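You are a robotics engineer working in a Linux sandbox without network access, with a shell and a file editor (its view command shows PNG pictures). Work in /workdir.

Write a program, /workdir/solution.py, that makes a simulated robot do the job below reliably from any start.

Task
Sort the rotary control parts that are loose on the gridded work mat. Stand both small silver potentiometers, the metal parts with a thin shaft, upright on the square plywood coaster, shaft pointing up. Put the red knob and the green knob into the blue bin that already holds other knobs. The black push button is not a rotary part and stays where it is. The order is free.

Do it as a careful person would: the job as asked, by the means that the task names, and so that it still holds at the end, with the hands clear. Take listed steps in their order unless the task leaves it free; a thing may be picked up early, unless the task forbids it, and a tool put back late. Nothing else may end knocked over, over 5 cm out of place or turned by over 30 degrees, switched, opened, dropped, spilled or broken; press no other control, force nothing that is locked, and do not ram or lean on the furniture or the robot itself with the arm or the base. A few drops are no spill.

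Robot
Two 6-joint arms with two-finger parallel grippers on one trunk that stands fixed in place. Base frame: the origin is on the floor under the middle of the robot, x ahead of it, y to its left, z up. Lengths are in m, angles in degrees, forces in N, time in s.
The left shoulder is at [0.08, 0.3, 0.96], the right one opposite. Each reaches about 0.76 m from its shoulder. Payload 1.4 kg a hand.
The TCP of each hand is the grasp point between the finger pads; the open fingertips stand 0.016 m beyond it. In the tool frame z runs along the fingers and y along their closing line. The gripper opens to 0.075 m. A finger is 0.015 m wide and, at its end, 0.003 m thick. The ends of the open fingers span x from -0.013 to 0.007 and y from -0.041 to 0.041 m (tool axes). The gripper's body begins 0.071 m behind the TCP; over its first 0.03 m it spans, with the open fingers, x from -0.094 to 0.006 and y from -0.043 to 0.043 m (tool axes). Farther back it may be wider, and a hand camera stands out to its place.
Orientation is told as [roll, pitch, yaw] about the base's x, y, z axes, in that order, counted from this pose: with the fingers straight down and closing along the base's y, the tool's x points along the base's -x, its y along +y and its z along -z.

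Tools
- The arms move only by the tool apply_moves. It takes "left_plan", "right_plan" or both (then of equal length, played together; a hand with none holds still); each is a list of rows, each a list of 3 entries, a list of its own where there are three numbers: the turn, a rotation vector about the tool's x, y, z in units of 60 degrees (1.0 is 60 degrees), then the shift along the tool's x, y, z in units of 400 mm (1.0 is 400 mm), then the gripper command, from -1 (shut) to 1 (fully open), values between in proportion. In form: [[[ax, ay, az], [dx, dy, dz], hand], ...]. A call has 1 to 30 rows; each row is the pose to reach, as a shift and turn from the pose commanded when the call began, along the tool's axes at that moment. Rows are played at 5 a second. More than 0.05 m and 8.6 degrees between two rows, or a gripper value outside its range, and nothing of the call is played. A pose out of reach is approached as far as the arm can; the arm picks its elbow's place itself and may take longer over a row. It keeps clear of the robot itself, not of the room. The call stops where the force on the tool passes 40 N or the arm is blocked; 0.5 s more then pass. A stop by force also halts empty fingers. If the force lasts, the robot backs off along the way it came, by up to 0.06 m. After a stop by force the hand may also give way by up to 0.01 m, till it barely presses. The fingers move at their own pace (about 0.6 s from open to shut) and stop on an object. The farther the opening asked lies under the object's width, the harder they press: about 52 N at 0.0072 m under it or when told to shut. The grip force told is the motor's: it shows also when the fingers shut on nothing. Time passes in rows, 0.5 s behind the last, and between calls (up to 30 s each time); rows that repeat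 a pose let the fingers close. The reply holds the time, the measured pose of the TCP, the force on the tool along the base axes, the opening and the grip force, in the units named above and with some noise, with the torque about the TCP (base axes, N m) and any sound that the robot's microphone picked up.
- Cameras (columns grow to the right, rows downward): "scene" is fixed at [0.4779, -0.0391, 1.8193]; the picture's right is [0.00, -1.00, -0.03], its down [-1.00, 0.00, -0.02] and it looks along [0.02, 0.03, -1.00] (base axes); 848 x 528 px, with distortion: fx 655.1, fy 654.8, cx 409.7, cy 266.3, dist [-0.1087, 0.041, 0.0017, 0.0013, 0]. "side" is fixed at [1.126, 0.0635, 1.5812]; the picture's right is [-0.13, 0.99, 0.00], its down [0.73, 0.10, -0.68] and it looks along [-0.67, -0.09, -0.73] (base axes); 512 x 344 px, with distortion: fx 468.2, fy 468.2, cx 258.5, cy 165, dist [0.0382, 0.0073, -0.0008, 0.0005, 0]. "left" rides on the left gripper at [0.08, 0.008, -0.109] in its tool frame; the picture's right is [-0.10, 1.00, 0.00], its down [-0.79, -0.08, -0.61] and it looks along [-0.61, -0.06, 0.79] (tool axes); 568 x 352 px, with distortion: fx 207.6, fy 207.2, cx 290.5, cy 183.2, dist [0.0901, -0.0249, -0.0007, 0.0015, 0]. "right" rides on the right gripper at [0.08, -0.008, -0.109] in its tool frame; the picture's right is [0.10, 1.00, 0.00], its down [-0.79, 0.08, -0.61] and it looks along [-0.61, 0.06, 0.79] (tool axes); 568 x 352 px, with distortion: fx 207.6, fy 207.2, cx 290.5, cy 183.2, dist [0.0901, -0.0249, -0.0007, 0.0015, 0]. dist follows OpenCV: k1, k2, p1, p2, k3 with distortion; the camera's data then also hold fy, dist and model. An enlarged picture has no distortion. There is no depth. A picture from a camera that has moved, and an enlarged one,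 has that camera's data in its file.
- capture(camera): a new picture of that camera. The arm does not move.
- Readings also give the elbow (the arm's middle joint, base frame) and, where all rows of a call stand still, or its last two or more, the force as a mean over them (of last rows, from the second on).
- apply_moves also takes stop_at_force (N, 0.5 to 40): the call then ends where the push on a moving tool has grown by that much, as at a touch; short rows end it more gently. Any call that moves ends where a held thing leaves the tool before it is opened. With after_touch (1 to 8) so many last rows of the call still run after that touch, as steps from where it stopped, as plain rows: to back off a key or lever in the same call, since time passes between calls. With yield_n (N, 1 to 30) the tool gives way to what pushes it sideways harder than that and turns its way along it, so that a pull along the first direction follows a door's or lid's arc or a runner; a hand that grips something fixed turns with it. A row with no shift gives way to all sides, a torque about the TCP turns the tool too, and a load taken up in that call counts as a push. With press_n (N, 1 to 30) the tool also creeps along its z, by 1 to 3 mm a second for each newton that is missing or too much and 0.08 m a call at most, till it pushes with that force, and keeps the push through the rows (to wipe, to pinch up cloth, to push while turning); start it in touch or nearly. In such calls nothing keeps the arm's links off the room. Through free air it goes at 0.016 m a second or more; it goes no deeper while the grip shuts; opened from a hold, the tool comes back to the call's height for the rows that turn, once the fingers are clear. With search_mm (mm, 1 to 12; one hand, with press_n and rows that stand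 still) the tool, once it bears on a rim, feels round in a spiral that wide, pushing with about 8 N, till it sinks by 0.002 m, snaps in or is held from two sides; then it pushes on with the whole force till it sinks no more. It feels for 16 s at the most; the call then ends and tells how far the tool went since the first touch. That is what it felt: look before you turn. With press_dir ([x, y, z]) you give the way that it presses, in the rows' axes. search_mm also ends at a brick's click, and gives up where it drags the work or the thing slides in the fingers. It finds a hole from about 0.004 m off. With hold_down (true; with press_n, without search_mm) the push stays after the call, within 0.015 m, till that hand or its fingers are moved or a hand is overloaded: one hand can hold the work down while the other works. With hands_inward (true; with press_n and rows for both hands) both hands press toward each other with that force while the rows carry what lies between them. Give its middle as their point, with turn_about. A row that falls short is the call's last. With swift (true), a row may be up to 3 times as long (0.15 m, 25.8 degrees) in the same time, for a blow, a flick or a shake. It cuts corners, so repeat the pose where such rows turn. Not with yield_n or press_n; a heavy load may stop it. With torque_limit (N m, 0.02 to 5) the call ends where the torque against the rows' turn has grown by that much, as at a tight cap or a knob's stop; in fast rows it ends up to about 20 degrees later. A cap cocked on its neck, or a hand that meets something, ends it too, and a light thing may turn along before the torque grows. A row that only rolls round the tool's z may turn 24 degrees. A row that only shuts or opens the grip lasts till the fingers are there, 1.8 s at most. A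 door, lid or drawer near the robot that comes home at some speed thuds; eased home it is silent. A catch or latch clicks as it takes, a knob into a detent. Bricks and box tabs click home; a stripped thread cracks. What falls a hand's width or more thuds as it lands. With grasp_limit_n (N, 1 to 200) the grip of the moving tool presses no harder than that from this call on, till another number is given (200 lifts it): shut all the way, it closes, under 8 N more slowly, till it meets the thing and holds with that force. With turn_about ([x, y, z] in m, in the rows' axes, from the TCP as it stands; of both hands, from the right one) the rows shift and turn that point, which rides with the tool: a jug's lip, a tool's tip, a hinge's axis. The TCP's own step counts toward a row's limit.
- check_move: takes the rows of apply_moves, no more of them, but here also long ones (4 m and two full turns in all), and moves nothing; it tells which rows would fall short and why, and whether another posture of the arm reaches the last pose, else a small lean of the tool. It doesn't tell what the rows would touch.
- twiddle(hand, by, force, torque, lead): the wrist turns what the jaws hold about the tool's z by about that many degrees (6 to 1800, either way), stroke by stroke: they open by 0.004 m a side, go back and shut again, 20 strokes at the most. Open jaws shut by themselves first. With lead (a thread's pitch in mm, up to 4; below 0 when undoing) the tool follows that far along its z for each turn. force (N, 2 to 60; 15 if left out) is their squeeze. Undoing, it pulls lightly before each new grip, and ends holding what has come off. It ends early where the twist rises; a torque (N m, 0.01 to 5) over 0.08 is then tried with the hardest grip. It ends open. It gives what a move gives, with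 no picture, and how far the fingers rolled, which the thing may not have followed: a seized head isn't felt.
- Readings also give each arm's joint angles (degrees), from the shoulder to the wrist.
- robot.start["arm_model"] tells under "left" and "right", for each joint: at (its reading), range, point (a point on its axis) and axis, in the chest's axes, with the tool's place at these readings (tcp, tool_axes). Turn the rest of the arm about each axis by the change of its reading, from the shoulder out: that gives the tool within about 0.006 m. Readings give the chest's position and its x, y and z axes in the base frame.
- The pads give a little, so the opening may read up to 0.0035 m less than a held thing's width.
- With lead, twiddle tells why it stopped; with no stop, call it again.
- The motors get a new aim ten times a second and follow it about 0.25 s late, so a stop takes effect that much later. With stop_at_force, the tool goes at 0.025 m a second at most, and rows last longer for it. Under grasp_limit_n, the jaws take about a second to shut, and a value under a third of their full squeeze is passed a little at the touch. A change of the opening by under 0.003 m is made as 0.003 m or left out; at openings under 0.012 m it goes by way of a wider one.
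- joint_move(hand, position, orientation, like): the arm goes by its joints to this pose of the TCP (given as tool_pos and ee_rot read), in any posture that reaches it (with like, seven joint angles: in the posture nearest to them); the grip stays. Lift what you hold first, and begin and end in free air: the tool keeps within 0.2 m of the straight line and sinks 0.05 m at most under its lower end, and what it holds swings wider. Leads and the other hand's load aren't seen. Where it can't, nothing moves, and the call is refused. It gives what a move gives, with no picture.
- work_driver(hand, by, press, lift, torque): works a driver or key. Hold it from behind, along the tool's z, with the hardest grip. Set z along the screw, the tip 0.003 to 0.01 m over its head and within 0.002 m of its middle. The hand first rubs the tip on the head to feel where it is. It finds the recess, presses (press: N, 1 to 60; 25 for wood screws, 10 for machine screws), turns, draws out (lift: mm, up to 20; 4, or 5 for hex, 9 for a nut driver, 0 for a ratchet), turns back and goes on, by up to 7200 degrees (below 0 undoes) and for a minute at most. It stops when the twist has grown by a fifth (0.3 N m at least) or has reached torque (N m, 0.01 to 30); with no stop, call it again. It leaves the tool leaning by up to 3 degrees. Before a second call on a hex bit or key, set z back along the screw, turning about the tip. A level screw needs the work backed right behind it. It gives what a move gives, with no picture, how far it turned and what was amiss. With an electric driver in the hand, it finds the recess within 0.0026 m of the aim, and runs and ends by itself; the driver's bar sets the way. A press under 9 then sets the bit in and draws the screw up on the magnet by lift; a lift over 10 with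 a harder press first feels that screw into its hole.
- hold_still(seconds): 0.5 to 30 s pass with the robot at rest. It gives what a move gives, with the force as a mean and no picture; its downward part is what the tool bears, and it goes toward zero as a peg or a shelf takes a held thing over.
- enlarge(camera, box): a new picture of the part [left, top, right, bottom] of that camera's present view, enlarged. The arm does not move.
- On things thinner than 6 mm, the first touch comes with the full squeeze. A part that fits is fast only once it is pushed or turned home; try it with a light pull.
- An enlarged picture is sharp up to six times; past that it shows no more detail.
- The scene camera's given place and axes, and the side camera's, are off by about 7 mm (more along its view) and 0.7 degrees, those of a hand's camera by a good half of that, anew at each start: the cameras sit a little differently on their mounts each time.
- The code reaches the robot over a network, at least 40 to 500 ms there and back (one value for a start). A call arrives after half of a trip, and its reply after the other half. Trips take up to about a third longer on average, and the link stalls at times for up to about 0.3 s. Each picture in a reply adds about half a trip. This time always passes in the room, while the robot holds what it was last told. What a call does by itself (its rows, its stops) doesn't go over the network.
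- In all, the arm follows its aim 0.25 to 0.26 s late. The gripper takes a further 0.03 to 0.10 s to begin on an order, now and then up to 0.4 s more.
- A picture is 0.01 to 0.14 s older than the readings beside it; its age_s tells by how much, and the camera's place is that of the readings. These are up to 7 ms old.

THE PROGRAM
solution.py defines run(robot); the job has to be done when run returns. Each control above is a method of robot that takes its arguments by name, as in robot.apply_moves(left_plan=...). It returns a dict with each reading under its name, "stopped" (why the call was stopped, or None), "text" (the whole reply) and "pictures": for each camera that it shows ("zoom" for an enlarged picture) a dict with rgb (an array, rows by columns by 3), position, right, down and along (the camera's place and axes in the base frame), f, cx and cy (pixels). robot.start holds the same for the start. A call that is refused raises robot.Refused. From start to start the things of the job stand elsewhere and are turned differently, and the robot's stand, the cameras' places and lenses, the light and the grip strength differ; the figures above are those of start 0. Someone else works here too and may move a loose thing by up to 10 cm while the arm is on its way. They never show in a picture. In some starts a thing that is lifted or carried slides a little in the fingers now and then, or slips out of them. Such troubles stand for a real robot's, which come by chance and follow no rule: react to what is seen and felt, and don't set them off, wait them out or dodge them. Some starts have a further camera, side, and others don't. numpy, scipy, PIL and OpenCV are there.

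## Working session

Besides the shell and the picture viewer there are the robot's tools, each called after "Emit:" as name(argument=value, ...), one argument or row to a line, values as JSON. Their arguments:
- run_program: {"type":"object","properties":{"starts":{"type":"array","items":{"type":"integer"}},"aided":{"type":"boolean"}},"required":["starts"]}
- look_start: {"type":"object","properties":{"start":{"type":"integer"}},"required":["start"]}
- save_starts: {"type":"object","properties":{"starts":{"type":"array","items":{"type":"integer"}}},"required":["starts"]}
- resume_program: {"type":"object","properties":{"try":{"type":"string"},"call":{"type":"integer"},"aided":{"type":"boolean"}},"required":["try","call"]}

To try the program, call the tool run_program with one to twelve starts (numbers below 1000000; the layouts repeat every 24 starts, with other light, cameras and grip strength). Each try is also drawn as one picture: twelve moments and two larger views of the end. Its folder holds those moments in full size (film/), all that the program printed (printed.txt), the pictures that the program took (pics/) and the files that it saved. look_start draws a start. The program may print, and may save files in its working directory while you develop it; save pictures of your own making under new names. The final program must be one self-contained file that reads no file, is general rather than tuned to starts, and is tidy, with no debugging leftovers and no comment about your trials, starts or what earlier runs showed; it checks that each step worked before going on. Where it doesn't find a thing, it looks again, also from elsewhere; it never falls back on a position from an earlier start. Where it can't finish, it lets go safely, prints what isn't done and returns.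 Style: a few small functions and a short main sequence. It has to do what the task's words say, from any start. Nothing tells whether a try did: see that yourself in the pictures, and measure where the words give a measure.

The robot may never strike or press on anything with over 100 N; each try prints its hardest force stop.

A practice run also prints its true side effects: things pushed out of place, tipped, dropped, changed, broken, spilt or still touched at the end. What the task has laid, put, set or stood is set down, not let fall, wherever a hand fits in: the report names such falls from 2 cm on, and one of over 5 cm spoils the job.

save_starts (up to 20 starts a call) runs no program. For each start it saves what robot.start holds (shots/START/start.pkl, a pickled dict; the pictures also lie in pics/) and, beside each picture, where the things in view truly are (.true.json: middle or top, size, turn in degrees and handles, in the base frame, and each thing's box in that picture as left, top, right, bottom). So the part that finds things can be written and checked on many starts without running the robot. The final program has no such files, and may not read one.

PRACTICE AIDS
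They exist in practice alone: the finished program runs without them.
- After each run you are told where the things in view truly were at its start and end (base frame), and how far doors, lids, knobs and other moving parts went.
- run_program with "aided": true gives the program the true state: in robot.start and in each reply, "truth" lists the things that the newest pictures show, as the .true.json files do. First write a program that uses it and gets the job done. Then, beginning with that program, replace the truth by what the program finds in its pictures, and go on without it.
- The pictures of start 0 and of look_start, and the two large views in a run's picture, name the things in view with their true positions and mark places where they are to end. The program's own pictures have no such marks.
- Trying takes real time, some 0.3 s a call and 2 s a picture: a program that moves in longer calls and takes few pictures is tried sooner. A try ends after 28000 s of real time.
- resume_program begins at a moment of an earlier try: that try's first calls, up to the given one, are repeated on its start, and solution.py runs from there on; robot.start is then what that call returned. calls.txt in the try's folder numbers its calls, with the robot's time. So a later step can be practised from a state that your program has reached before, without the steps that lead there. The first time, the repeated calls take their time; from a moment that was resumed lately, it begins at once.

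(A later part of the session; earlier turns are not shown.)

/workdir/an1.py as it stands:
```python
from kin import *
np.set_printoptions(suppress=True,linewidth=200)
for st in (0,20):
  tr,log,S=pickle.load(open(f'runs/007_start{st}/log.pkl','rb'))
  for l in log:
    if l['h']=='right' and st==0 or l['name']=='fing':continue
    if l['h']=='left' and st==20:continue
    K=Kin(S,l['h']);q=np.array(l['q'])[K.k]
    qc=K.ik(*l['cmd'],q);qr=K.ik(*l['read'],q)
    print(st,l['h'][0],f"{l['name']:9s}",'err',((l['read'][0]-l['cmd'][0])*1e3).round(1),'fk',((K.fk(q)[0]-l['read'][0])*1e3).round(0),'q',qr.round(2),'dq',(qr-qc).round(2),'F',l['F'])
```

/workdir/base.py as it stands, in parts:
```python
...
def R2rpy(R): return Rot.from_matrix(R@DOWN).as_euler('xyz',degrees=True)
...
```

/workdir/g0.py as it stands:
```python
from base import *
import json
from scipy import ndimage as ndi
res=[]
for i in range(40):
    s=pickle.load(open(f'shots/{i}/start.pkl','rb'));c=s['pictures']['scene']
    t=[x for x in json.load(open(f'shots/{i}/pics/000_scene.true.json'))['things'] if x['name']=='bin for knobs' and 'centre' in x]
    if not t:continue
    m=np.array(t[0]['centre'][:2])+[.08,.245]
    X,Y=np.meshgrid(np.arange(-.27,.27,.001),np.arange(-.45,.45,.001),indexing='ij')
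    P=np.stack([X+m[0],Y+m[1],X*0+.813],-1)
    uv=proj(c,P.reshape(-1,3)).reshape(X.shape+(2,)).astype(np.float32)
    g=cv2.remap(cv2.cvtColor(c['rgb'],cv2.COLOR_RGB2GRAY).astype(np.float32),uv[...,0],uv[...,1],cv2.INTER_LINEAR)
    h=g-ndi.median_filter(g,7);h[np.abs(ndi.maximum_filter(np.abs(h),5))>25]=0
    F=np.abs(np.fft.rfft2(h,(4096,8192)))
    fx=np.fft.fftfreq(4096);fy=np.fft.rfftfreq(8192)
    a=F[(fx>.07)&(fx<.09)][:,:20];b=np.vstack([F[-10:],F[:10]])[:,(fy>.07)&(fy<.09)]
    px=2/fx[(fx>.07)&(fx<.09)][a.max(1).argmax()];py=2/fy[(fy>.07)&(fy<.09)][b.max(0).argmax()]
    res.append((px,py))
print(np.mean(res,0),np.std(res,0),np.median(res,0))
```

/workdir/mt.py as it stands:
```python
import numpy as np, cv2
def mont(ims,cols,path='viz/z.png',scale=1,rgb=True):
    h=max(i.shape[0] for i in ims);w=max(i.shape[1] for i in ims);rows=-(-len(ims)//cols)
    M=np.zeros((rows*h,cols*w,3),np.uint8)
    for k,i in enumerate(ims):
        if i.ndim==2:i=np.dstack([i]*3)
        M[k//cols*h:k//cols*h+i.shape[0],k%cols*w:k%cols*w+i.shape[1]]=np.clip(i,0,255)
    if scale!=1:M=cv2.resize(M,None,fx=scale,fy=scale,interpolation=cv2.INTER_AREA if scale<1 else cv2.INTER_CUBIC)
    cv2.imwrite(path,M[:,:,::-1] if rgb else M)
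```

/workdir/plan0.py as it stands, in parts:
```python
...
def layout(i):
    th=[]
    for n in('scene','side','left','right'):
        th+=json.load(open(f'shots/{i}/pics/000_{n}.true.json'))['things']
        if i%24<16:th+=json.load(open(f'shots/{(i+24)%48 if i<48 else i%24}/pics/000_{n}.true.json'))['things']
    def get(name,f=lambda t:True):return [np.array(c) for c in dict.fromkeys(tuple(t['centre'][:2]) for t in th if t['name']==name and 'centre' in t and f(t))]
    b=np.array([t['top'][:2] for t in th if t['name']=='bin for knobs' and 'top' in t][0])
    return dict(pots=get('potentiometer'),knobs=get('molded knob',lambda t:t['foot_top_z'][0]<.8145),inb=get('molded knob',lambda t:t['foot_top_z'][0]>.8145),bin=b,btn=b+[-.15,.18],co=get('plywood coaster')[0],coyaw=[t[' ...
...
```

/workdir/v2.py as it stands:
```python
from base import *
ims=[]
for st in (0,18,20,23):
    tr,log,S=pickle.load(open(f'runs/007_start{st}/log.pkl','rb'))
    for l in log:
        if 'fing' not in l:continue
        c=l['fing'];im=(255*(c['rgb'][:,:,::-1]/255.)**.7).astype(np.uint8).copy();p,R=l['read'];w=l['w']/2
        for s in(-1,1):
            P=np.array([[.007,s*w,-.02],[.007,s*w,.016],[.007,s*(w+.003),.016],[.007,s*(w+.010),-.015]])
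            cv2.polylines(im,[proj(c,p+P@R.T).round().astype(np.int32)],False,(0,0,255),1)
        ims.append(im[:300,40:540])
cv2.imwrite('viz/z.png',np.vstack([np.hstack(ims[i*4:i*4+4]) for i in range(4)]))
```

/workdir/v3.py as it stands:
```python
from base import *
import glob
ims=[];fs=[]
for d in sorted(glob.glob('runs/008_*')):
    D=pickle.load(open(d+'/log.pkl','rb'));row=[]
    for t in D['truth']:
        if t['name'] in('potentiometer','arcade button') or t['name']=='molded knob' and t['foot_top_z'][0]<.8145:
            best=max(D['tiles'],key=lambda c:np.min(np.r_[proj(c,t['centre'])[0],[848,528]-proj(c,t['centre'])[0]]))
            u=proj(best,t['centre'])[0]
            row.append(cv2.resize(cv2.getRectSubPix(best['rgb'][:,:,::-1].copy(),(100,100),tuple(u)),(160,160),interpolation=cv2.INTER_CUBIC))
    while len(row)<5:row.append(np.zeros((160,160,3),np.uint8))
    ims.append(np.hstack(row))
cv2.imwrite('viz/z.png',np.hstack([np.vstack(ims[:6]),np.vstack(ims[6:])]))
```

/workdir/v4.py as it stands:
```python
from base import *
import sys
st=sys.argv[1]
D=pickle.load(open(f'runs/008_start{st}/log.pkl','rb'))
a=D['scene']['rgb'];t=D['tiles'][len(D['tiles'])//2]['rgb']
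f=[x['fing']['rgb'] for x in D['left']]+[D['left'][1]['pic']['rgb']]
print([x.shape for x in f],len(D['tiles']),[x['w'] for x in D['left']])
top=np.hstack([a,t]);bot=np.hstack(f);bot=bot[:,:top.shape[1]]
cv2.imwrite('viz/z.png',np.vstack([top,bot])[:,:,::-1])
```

View /workdir/viz/z.png

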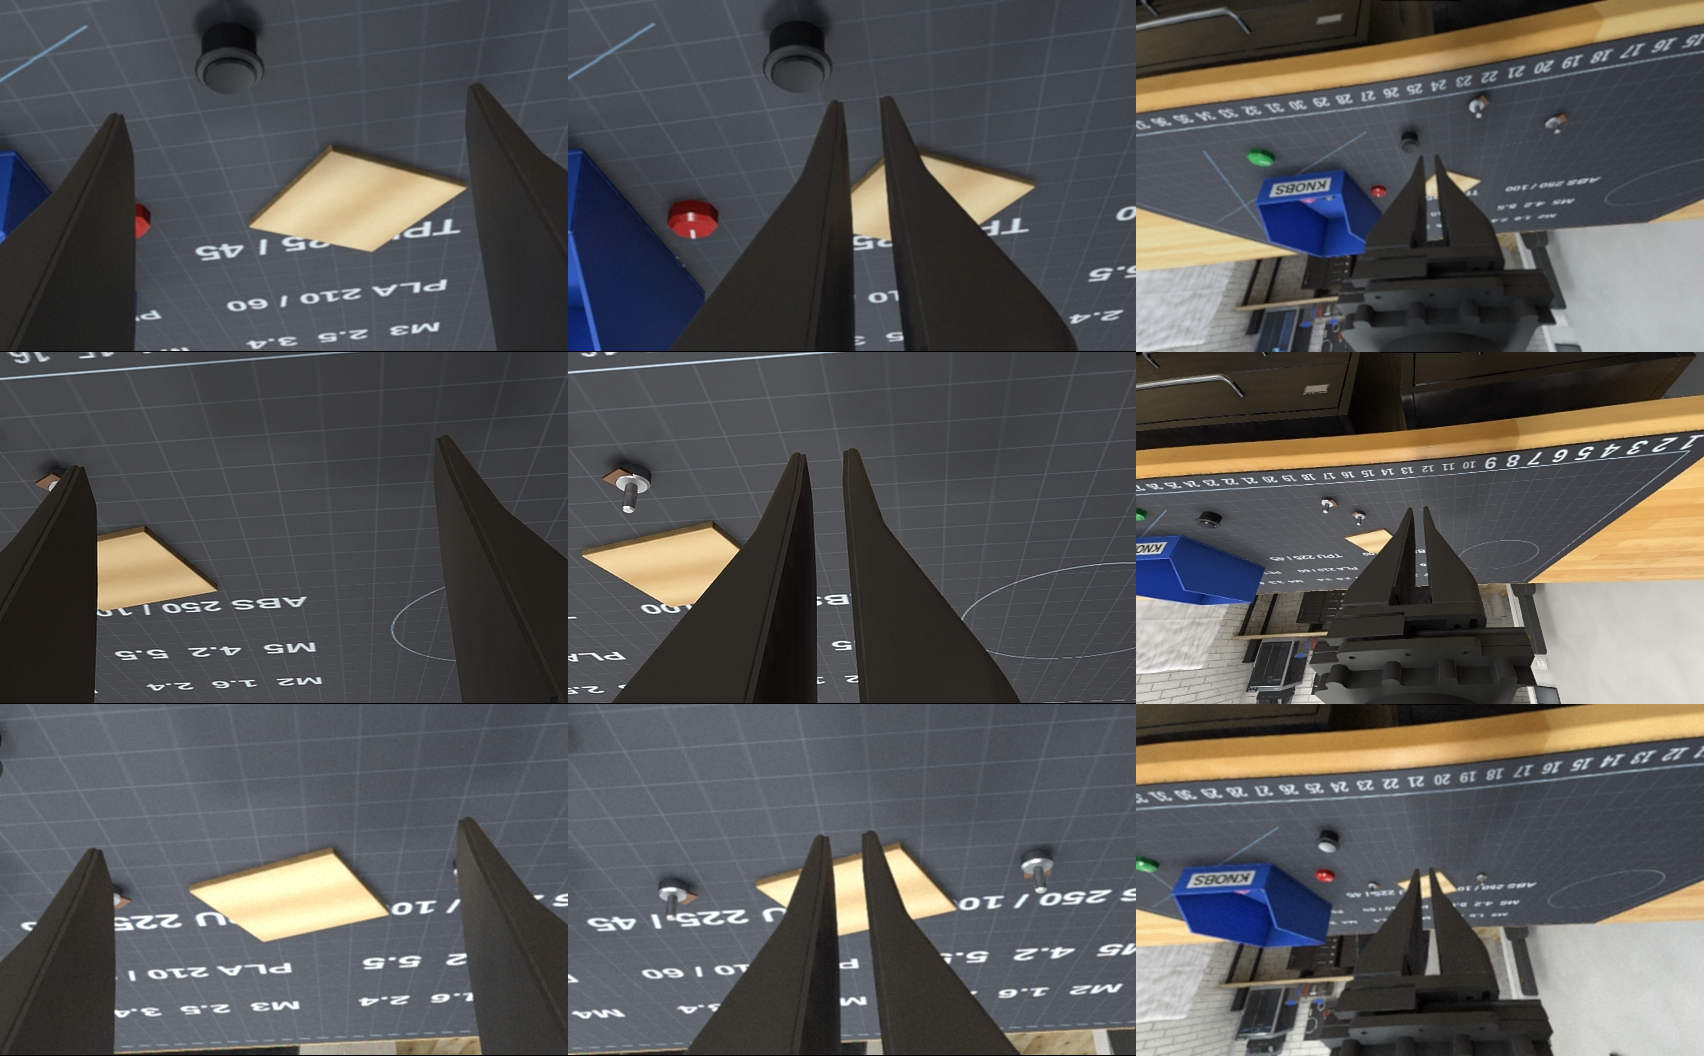

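```bash
cd /workdir; python - <<'E'
from base import *
from mt import mont
ims=[]
for st in (0,18,20,23):
    tr,log,S=pickle.load(open(f'runs/007_start{st}/log.pkl','rb'))
    L=[l for l in log if 'zoom' in l]
    if st==0:
        for l in log:print(l['h'],l['name'],np.round(l['read'][0],3),R2rpy(l['read'][1]).round(),l['w'],[k for k in l if k in('pic','zoom','fing')])
    ims+=[L[i]['zoom']['rgb'] for i in (0,len(L)//2-1,len(L)-1)]
mont(ims,3,scale=.85)
E
```

```text
left jm [0.54  0.149 0.947] [  0. -30. -16.] 0.0752 []
left down [0.589 0.15  0.888] [  0. -29. -15.] 0.0752 ['pic', 'zoom']
left down [0.592 0.149 0.868] [  0. -30. -15.] 0.0752 ['pic', 'zoom']
left 0 -0.003 [0.59  0.149 0.862] [  0. -30. -15.] 0.0752 []
left 0 -0.006 [0.584 0.151 0.853] [  0. -29. -15.] 0.0752 []
left 0 -0.009 [0.581 0.152 0.851] [  0. -28. -15.] 0.0752 []
left 0 -0.012 [0.579 0.152 0.851] [  0. -28. -15.] 0.0752 ['pic']
left 0 -0.009 [0.579 0.152 0.851] [  0. -28. -15.] 0.0752 []
left 0 -0.006 [0.586 0.151 0.86 ] [  0. -30. -15.] 0.0752 []
left 0 -0.003 [0.59  0.15  0.864] [  0. -30. -15.] 0.0752 []
left 0 0 [0.592 0.15  0.864] [  0. -30. -15.] 0.0752 ['pic']
left 1 -0.003 [0.592 0.149 0.863] [  0. -30. -15.] 0.0752 []
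left 1 -0.006 [0.592 0.148 0.863] [  0. -30. -16.] 0.0752 []
left 1 -0.009 [0.592 0.144 0.864] [  0. -30. -15.] 0.0752 []
left 1 -0.012 [0.592 0.141 0.864] [ -0. -30. -15.] 0.0752 ['pic']
left 1 -0.009 [0.593 0.142 0.864] [ -0. -30. -15.] 0.0752 []
left 1 -0.006 [0.593 0.143 0.864] [ -0. -30. -15.] 0.0752 []
left 1 -0.003 [0.593 0.145 0.863] [  0. -30. -15.] 0.0752 []
left 1 0 [0.592 0.15  0.86 ] [  0. -29. -15.] 0.0752 ['pic']
left 2 -0.003 [0.592 0.15  0.86 ] [  0. -29. -15.] 0.0752 []
left 2 -0.006 [0.59 0.15 0.86] [  0. -29. -15.] 0.0752 []
left 2 -0.009 [0.591 0.15  0.863] [  0. -29. -15.] 0.0752 []
left 2 -0.012 [0.59  0.15  0.865] [  0. -29. -15.] 0.0752 ['pic']
left 2 -0.009 [0.591 0.15  0.865] [  0. -29. -15.] 0.0752 []
left 2 -0.006 [0.591 0.151 0.864] [  0. -29. -15.] 0.0752 []
left 2 -0.003 [0.591 0.15  0.862] [  0. -29. -15.] 0.0752 []
left 2 0 [0.591 0.15  0.86 ] [  0. -29. -15.] 0.0752 ['pic']
left 48 [0.557 0.151 0.862] [  0. -47. -15.] 0.0752 ['pic', 'zoom']
left fing [0.558 0.151 0.862] [  0. -47. -15.] 0.0752 ['fing']
left fing [0.561 0.151 0.864] [ -0. -48. -15.] 0.0448 ['fing']
right jm [ 0.471 -0.173  0.941] [  0. -15.  15.] 0.0752 []
right down [ 0.521 -0.173  0.882] [  0. -15.  15.] 0.0752 ['pic', 'zoom']
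right down [ 0.526 -0.172  0.862] [  0. -16.  15.] 0.0752 ['pic', 'zoom']
right 0 -0.003 [ 0.521 -0.174  0.855] [  0. -15.  15.] 0.0752 []
right 0 -0.006 [ 0.516 -0.175  0.849] [  0. -14.  15.] 0.0752 []
right 0 -0.009 [ 0.513 -0.174  0.848] [  0. -14.  15.] 0.0752 []
right 0 -0.012 [ 0.51  -0.175  0.848] [  0. -14.  15.] 0.0752 ['pic']
right 0 -0.009 [ 0.51  -0.175  0.849] [  0. -14.  15.] 0.0752 []
right 0 -0.006 [ 0.516 -0.174  0.854] [  0. -15.  15.] 0.0752 []
right 0 -0.003 [ 0.52  -0.173  0.858] [  0. -15.  15.] 0.0752 []
right 0 0 [ 0.522 -0.173  0.857] [  0. -15.  15.] 0.0752 ['pic']
right 1 -0.003 [ 0.523 -0.175  0.857] [ -0. -15.  15.] 0.0752 []
right 1 -0.006 [ 0.524 -0.178  0.857] [ -0. -15.  15.] 0.0752 []
right 1 -0.009 [ 0.525 -0.181  0.857] [ -0. -15.  15.] 0.0752 []
right 1 -0.012 [ 0.523 -0.185  0.855] [ -0. -15.  15.] 0.0752 ['pic']
right 1 -0.009 [ 0.523 -0.184  0.855] [ -0. -15.  15.] 0.0752 []
right 1 -0.006 [ 0.523 -0.182  0.855] [ -0. -15.  15.] 0.0752 []
right 1 -0.003 [ 0.524 -0.18   0.856] [ -0. -15.  15.] 0.0752 []
right 1 0 [ 0.523 -0.176  0.857] [  0. -15.  15.] 0.0752 ['pic']
right 2 -0.003 [ 0.523 -0.175  0.86 ] [  0. -15.  15.] 0.0752 []
right 2 -0.006 [ 0.524 -0.175  0.863] [  0. -15.  15.] 0.0752 []
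right 2 -0.009 [ 0.523 -0.176  0.863] [  0. -15.  15.] 0.0752 []
right 2 -0.012 [ 0.522 -0.176  0.864] [  0. -15.  15.] 0.0752 ['pic']
right 2 -0.009 [ 0.523 -0.175  0.864] [ -0. -15.  15.] 0.0752 []
right 2 -0.006 [ 0.524 -0.176  0.862] [  0. -15.  15.] 0.0752 []
right 2 -0.003 [ 0.524 -0.175  0.86 ] [ -0. -15.  15.] 0.0752 []
right 2 0 [ 0.524 -0.175  0.859] [ -0. -15.  15.] 0.0752 ['pic']
right 48 [ 0.49  -0.174  0.86 ] [ -0. -48.  15.] 0.0752 ['pic', 'zoom']
right fing [ 0.49  -0.174  0.86 ] [ -0. -48.  15.] 0.0752 ['fing']
right fing [ 0.49  -0.174  0.86 ] [ -0. -48.  15.] 0.0448 ['fing']
```

View /workdir/viz/z.png

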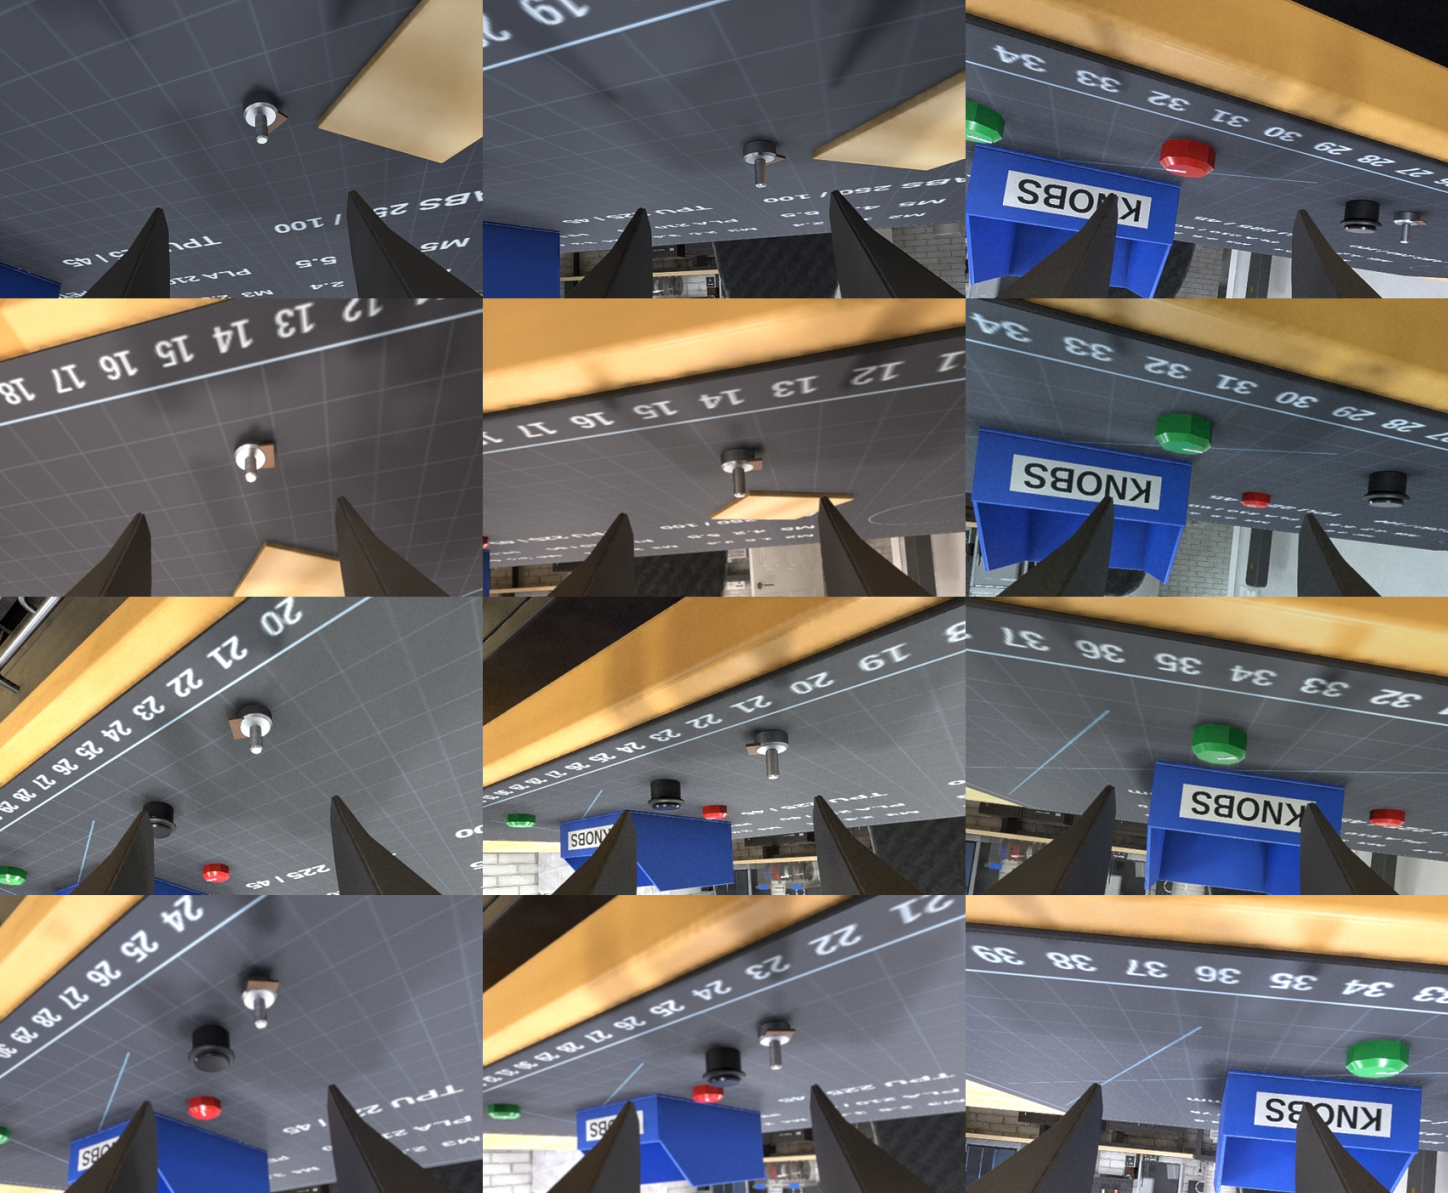

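```bash
cd /workdir; mkdir -p old; mv an1.py g0.py geo.py v1.py v2.py v3.py v4.py reach.py mont.py show.py old/ 2>/dev/null; cp solution.py old/exp008.py
cat > vis.py <<'E'
import cv2
import numpy as np
from scipy import ndimage as ndi
from scipy.optimize import least_squares, minimize
from scipy.spatial.transform import Rotation as Rot

MAT = 0.813                                  # height of the mat's top
PITCH = np.array([0.0248, 0.0249])           # its grid, along x and y
AREA = np.array([[0.40, -0.60], [0.95, 0.62]])
PIXEL = 0.0007


class View:
    """A picture with the pose and lens of its camera."""

    def __init__(self, pic):
        self.rgb = np.asarray(pic['rgb'], np.float32)
        self.pos = np.array(pic['position'], float)
        self.axes = np.array([pic['right'], pic['down'], pic['along']], float)
        self.focal = np.array([pic['f'], pic.get('fy', pic['f'])], float)
        self.centre = np.array([pic['cx'], pic['cy']], float)
        self.dist = np.array(pic.get('dist', np.zeros(5)), float)

    def moved(self, turn, shift):
        self.axes, self.pos = self.axes @ turn.T, self.pos + shift
        return self

    def project(self, points):
        q = (points - self.pos) @ self.axes.T
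        x = q[..., :2] / np.maximum(q[..., 2:], 1e-3)
        return x * self.focal + self.centre

    def rays(self, uv):
        x = (np.asarray(uv, float) - self.centre) / self.focal
        if self.dist.any():
            x = cv2.undistortPoints(x.reshape(-1, 1, 2), np.eye(3), self.dist).reshape(x.shape)
        return np.concatenate([x, np.ones_like(x[..., :1])], -1) @ self.axes

    def on_plane(self, uv, height=0.0):
        d = self.rays(uv)
        return self.pos + d * (self.pos[2] - MAT - height) / np.maximum(-d[..., 2:], 1e-6)


def top_view(views):
    """Join pictures of one camera into one that looks straight down on the mat."""
    pos = views[0].pos
    rows, cols = ((AREA[1] - AREA[0]) / PIXEL).astype(int)
    top = View(dict(rgb=np.zeros((rows, cols, 3)), position=pos, right=[0, -1, 0], down=[-1, 0, 0], along=[0, 0, -1],
                    f=(pos[2] - MAT) / PIXEL, cx=(AREA[1, 1] - pos[1]) / PIXEL, cy=(AREA[1, 0] - pos[0]) / PIXEL))
    points = top.on_plane(np.dstack(np.meshgrid(np.arange(cols), np.arange(rows))))
    best = np.zeros((rows, cols))
    for view in views:
        uv = view.project(points).astype(np.float32)
        inset = np.minimum(uv, np.array(view.rgb.shape[1::-1]) - 1 - uv).min(-1)
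        use = inset > best
        top.rgb[use] = cv2.remap(view.rgb, uv, None, cv2.INTER_LINEAR)[use]
        best[use] = inset[use]
    return top


def grid_points(view, turns=24):
    """Points on thin, faint, grey lines: their pixels, directions and strengths."""
    grey = np.log(view.rgb.mean(2) + 10)
    y, x = np.mgrid[-12:13, -12:13]
    bank = []
    for a in np.arange(turns) * np.pi / turns:
        across, along = (x * np.cos(a) + y * np.sin(a)) / 1.3, (y * np.cos(a) - x * np.sin(a)) / 5
        bell = np.exp(-(across ** 2 + along ** 2) / 2)
        kernel = bell * (np.average(across ** 2, weights=bell) - across ** 2)
        bank.append(cv2.filter2D(grey, -1, (2 * kernel / np.abs(kernel).sum()).astype(np.float32)))
    bank = np.array(bank)
    strength, smooth = bank.max(0), cv2.GaussianBlur(view.rgb, (0, 0), 1.5)
    other = (ndi.gaussian_gradient_magnitude(grey, 1.2) > 0.045) | (smooth.min(2) < 0.5 * smooth.max(2))
    v, u = np.nonzero(~ndi.maximum_filter(other, 9, mode='constant', cval=True) & (strength > 0.01))
    i, peak = bank[:, v, u].argmax(0), strength[v, u]

    def vertex(a, b):
        return 0.5 * (a - b) / (a + b - 2 * peak - 1e-9)

    angle = (i + vertex(bank[i - 1, v, u], bank[(i + 1) % turns, v, u])) * np.pi / turns
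    normal = np.c_[np.cos(angle), np.sin(angle)]
    a, b = [ndi.map_coordinates(strength, [v + s * normal[:, 1], u + s * normal[:, 0]], order=1) for s in (-1, 1)]
    crest = (peak > a) & (peak >= b)
    return (np.c_[u, v] + vertex(a, b)[:, None] * normal)[crest], normal[crest, ::-1] * [-1, 1], peak[crest]


def fit_grid(view, usable):
    uv, along, strength = grid_points(view)
    keep = usable(view.on_plane(uv))
    keep &= strength >= np.median(strength[keep]) if keep.any() else False
    if keep.sum() < 150:
        return None
    keep = np.nonzero(keep)[0][::1 + keep.sum() // 5000]
    rays = view.rays(uv[keep])
    rays /= np.linalg.norm(rays, axis=1, keepdims=True)
    planes = np.cross(rays, view.rays(uv[keep] + along[keep]))
    planes /= np.linalg.norm(planes, axis=1, keepdims=True)

    def slant(turn):
        axes = Rot.from_rotvec(turn).as_matrix()[:2].T
        return np.abs(planes @ axes) / np.sqrt(1 - (rays @ axes) ** 2)

    turn = np.zeros(3)
    for scale in (0.15, 0.08, 0.04, 0.03):
        turn = least_squares(lambda t: np.r_[slant(t).min(1) / scale, t / 0.1], turn, loss='arctan', max_nfev=10).x
    straight = slant(turn).min(1) < 0.09
    rays, axis = rays[straight], 1 - slant(turn).argmin(1)[straight]

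    def cells(turn, height):
        d = Rot.from_rotvec(turn).apply(rays)
        return d[np.arange(len(d)), axis] / -d[:, 2] * height / PITCH[axis]

    heights = view.pos[2] - MAT + np.arange(-0.025, 0.025, 0.0005)
    trials = []
    for tip in np.mgrid[-1:2, -1:2, 0:1].reshape(3, -1).T * 0.014:
        beat = np.exp(2j * np.pi * cells(turn + tip, heights[:, None])) @ np.eye(2)[axis]
        i = np.abs(beat).sum(1).argmax()
        trials.append((np.abs(beat[i]).sum(), *(turn + tip), *(-np.angle(beat[i]) / (2 * np.pi)), heights[i]))
    pose = np.array(max(trials)[1:])
    pixels = view.focal[0] * PITCH[axis] * -rays[:, 2] / np.hypot(pose[5], cells(pose[:3], pose[5]) * PITCH[axis])

    def miss(pose):
        return ((cells(pose[:3], pose[5]) + pose[3 + axis] + 0.5) % 1 - 0.5) * pixels

    for scale in (3, 1.5, 0.8):
        pose = least_squares(miss, pose, loss='arctan', f_scale=scale, x_scale=[.01, .01, .01, .04, .04, .001], max_nfev=15).x
    on_line = np.abs(miss(pose)) < 0.8
    return Rot.from_rotvec(pose[:3]).as_matrix(), pose[3:5] * PITCH, pose[5] + MAT, (np.bincount(axis[on_line], minlength=2), on_line.mean())
E
cat > t1.py <<'E'
from vis import *
import pickle,time
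from mt import mont
np.set_printoptions(suppress=True,linewidth=200)
ST=(50,53,54,57,58,59,62,63,67,69,70,71);ims=[];out={}
for st in ST:
    D=pickle.load(open(f'runs/008_start{st}/log.pkl','rb'));t=time.time()
    V=[View(x) for x in D['tiles']];top=top_view(V);t1=time.time()
    turn,ph,z,q=fit_grid(top,lambda P:P[:,0]>.5)
    m=np.array([x for x in D['truth'] if x['name']=='bin for knobs' and 'centre' in x][0]['centre'][:2])+[.08,.245]
    dp=(ph+m+PITCH/2-top.pos[:2]+PITCH/2)%PITCH-PITCH/2
    print(st,np.degrees(Rot.from_matrix(turn).as_rotvec()).round(2),(dp*1e3).round(1),round((z-top.pos[2])*1e3,1),q,round(t1-t,1),round(time.time()-t1,1))
    top=top_view([v.moved(turn,[0,0,z-v.pos[2]]) for v in V]);ims.append(top.rgb)
    out[st]=(top,ph-top.pos[:2],D['truth'],dp)
pickle.dump(out,open('viz/tops.pkl','wb'))
mont(ims,3,scale=.33)
E
python t1.py
```

```text
50 [ 0.4  -0.08  0.22] [-5.1  8.6] 6.4 (array([3115, 1117]), np.float64(0.9890161252629119)) 1.7 2.0Traceback (most recent call last):
  File "/workdir/t1.py", line 10, in <module>
    m=np.array([x for x in D['truth'] if x['name']=='bin for knobs' and 'centre' in x][0]['centre'][:2])+[.08,.245]
               ~~~~~~~~~~~~~~~~~~~~~~~~~~~~~~~~~~~~~~~~~~~~~~~~~~~~~~~~~~~~~~~~~~~~~~~^^^
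IndexError: list index out of range
```

View /workdir/viz/z.png

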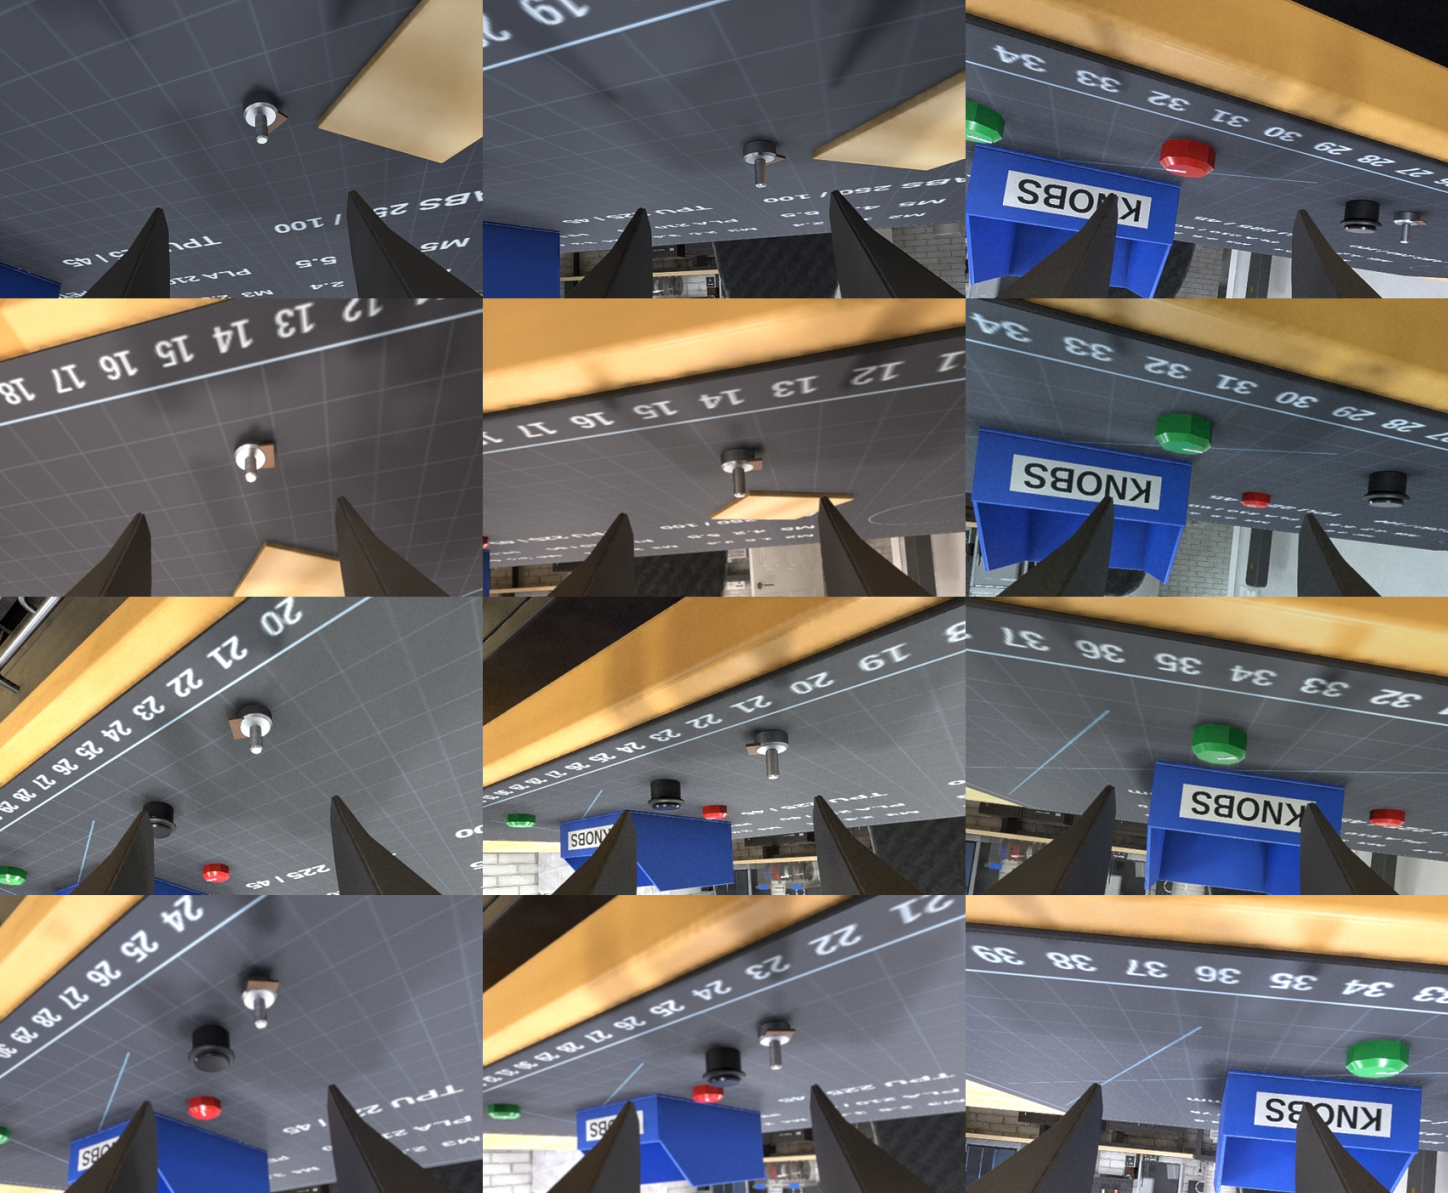

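```bash
cd /workdir; python - <<'E'
import pickle
from plan0 import layout
T={i:layout(i) for i in range(24)}
pickle.dump(T,open('layouts.pkl','wb'))
for i in T:print(i,len(T[i]['pots']),len(T[i]['knobs']),len(T[i]['inb']),end=' | ')
E
sed -i "s/m=np.array(\[x for x in D.*/m=L[st%24]['bin']+[.08,.245]/; s/^ST=/L=pickle.load(open('layouts.pkl','rb'));ST=/" t1.py; rm viz/z.png; python t1.py
```

```text
0 2 2 6 | 1 2 2 6 | 2 2 2 6 | 3 2 2 6 | 4 2 2 6 | 5 2 2 4 | 6 2 2 6 | 7 2 2 6 | 8 2 2 6 | 9 2 2 6 | 10 2 2 6 | 11 2 2 6 | 12 2 2 6 | 13 2 2 6 | 14 2 2 6 | 15 2 2 6 | 16 2 2 6 | 17 2 2 6 | 18 2 2 6 | 19 2 2 6 | 20 2 2 5 | 21 2 2 6 | 22 2 2 6 | 23 2 2 5 | 50 [ 0.4  -0.08  0.22] [-5.1  8.6] 6.4 (array([3115, 1117]), np.float64(0.9890161252629119)) 1.7 1.8
53 [ 0.41 -0.46 -0.39] [0.2 9.7] 5.2 (array([2604, 1074]), np.float64(0.9701925613294645)) 1.1 1.8
54 [-0.07 -0.61  0.05] [-0.7 -2.2] 2.7 (array([771, 994]), np.float64(0.8019082235347569)) 1.1 1.7
57 [-0.63 -0.19  0.35] [-3.  -1.6] 3.5 (array([2944, 1311]), np.float64(0.9929988331388565)) 1.5 1.6
58 [-0.26 -0.82 -0.54] [-2.9 -1.6] 2.7 (array([1340, 1559]), np.float64(0.8238135834043763)) 1.0 1.8
59 [-0.32 -0.19  0.4 ] [-0.6  2.7] -5.6 (array([2185, 1975]), np.float64(0.9596309111880046)) 1.1 1.8
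62 [ 0.1  -0.07 -0.16] [1.9 6.1] -0.6 (array([438, 776]), np.float64(0.7554449284380834)) 1.5 1.7
63 [ 0.5  -0.33 -0.19] [-4.1 -3.3] -11.3 (array([2017, 2127]), np.float64(0.9725416568880545)) 1.2 1.6
67 [-0.32 -0.7   0.12] [  0.4 -11.4] -18.0 (array([2069, 1961]), np.float64(0.9538461538461539)) 1.1 2.0
69 [ 0.14  0.24 -0.15] [0.1 7. ] -4.8 (array([1331, 1553]), np.float64(0.8514909949808089)) 1.5 1.8
70 [-0.23  0.18  0.82] [-2.5  3.5] -4.2 (array([2458, 1537]), np.float64(0.9903321764997521)) 1.0 1.8
71 [ 0.12 -0.72 -0.96] [-6.8  0.7] -7.3 (array([795, 975]), np.float64(0.8259449370041997)) 0.9 1.8
```

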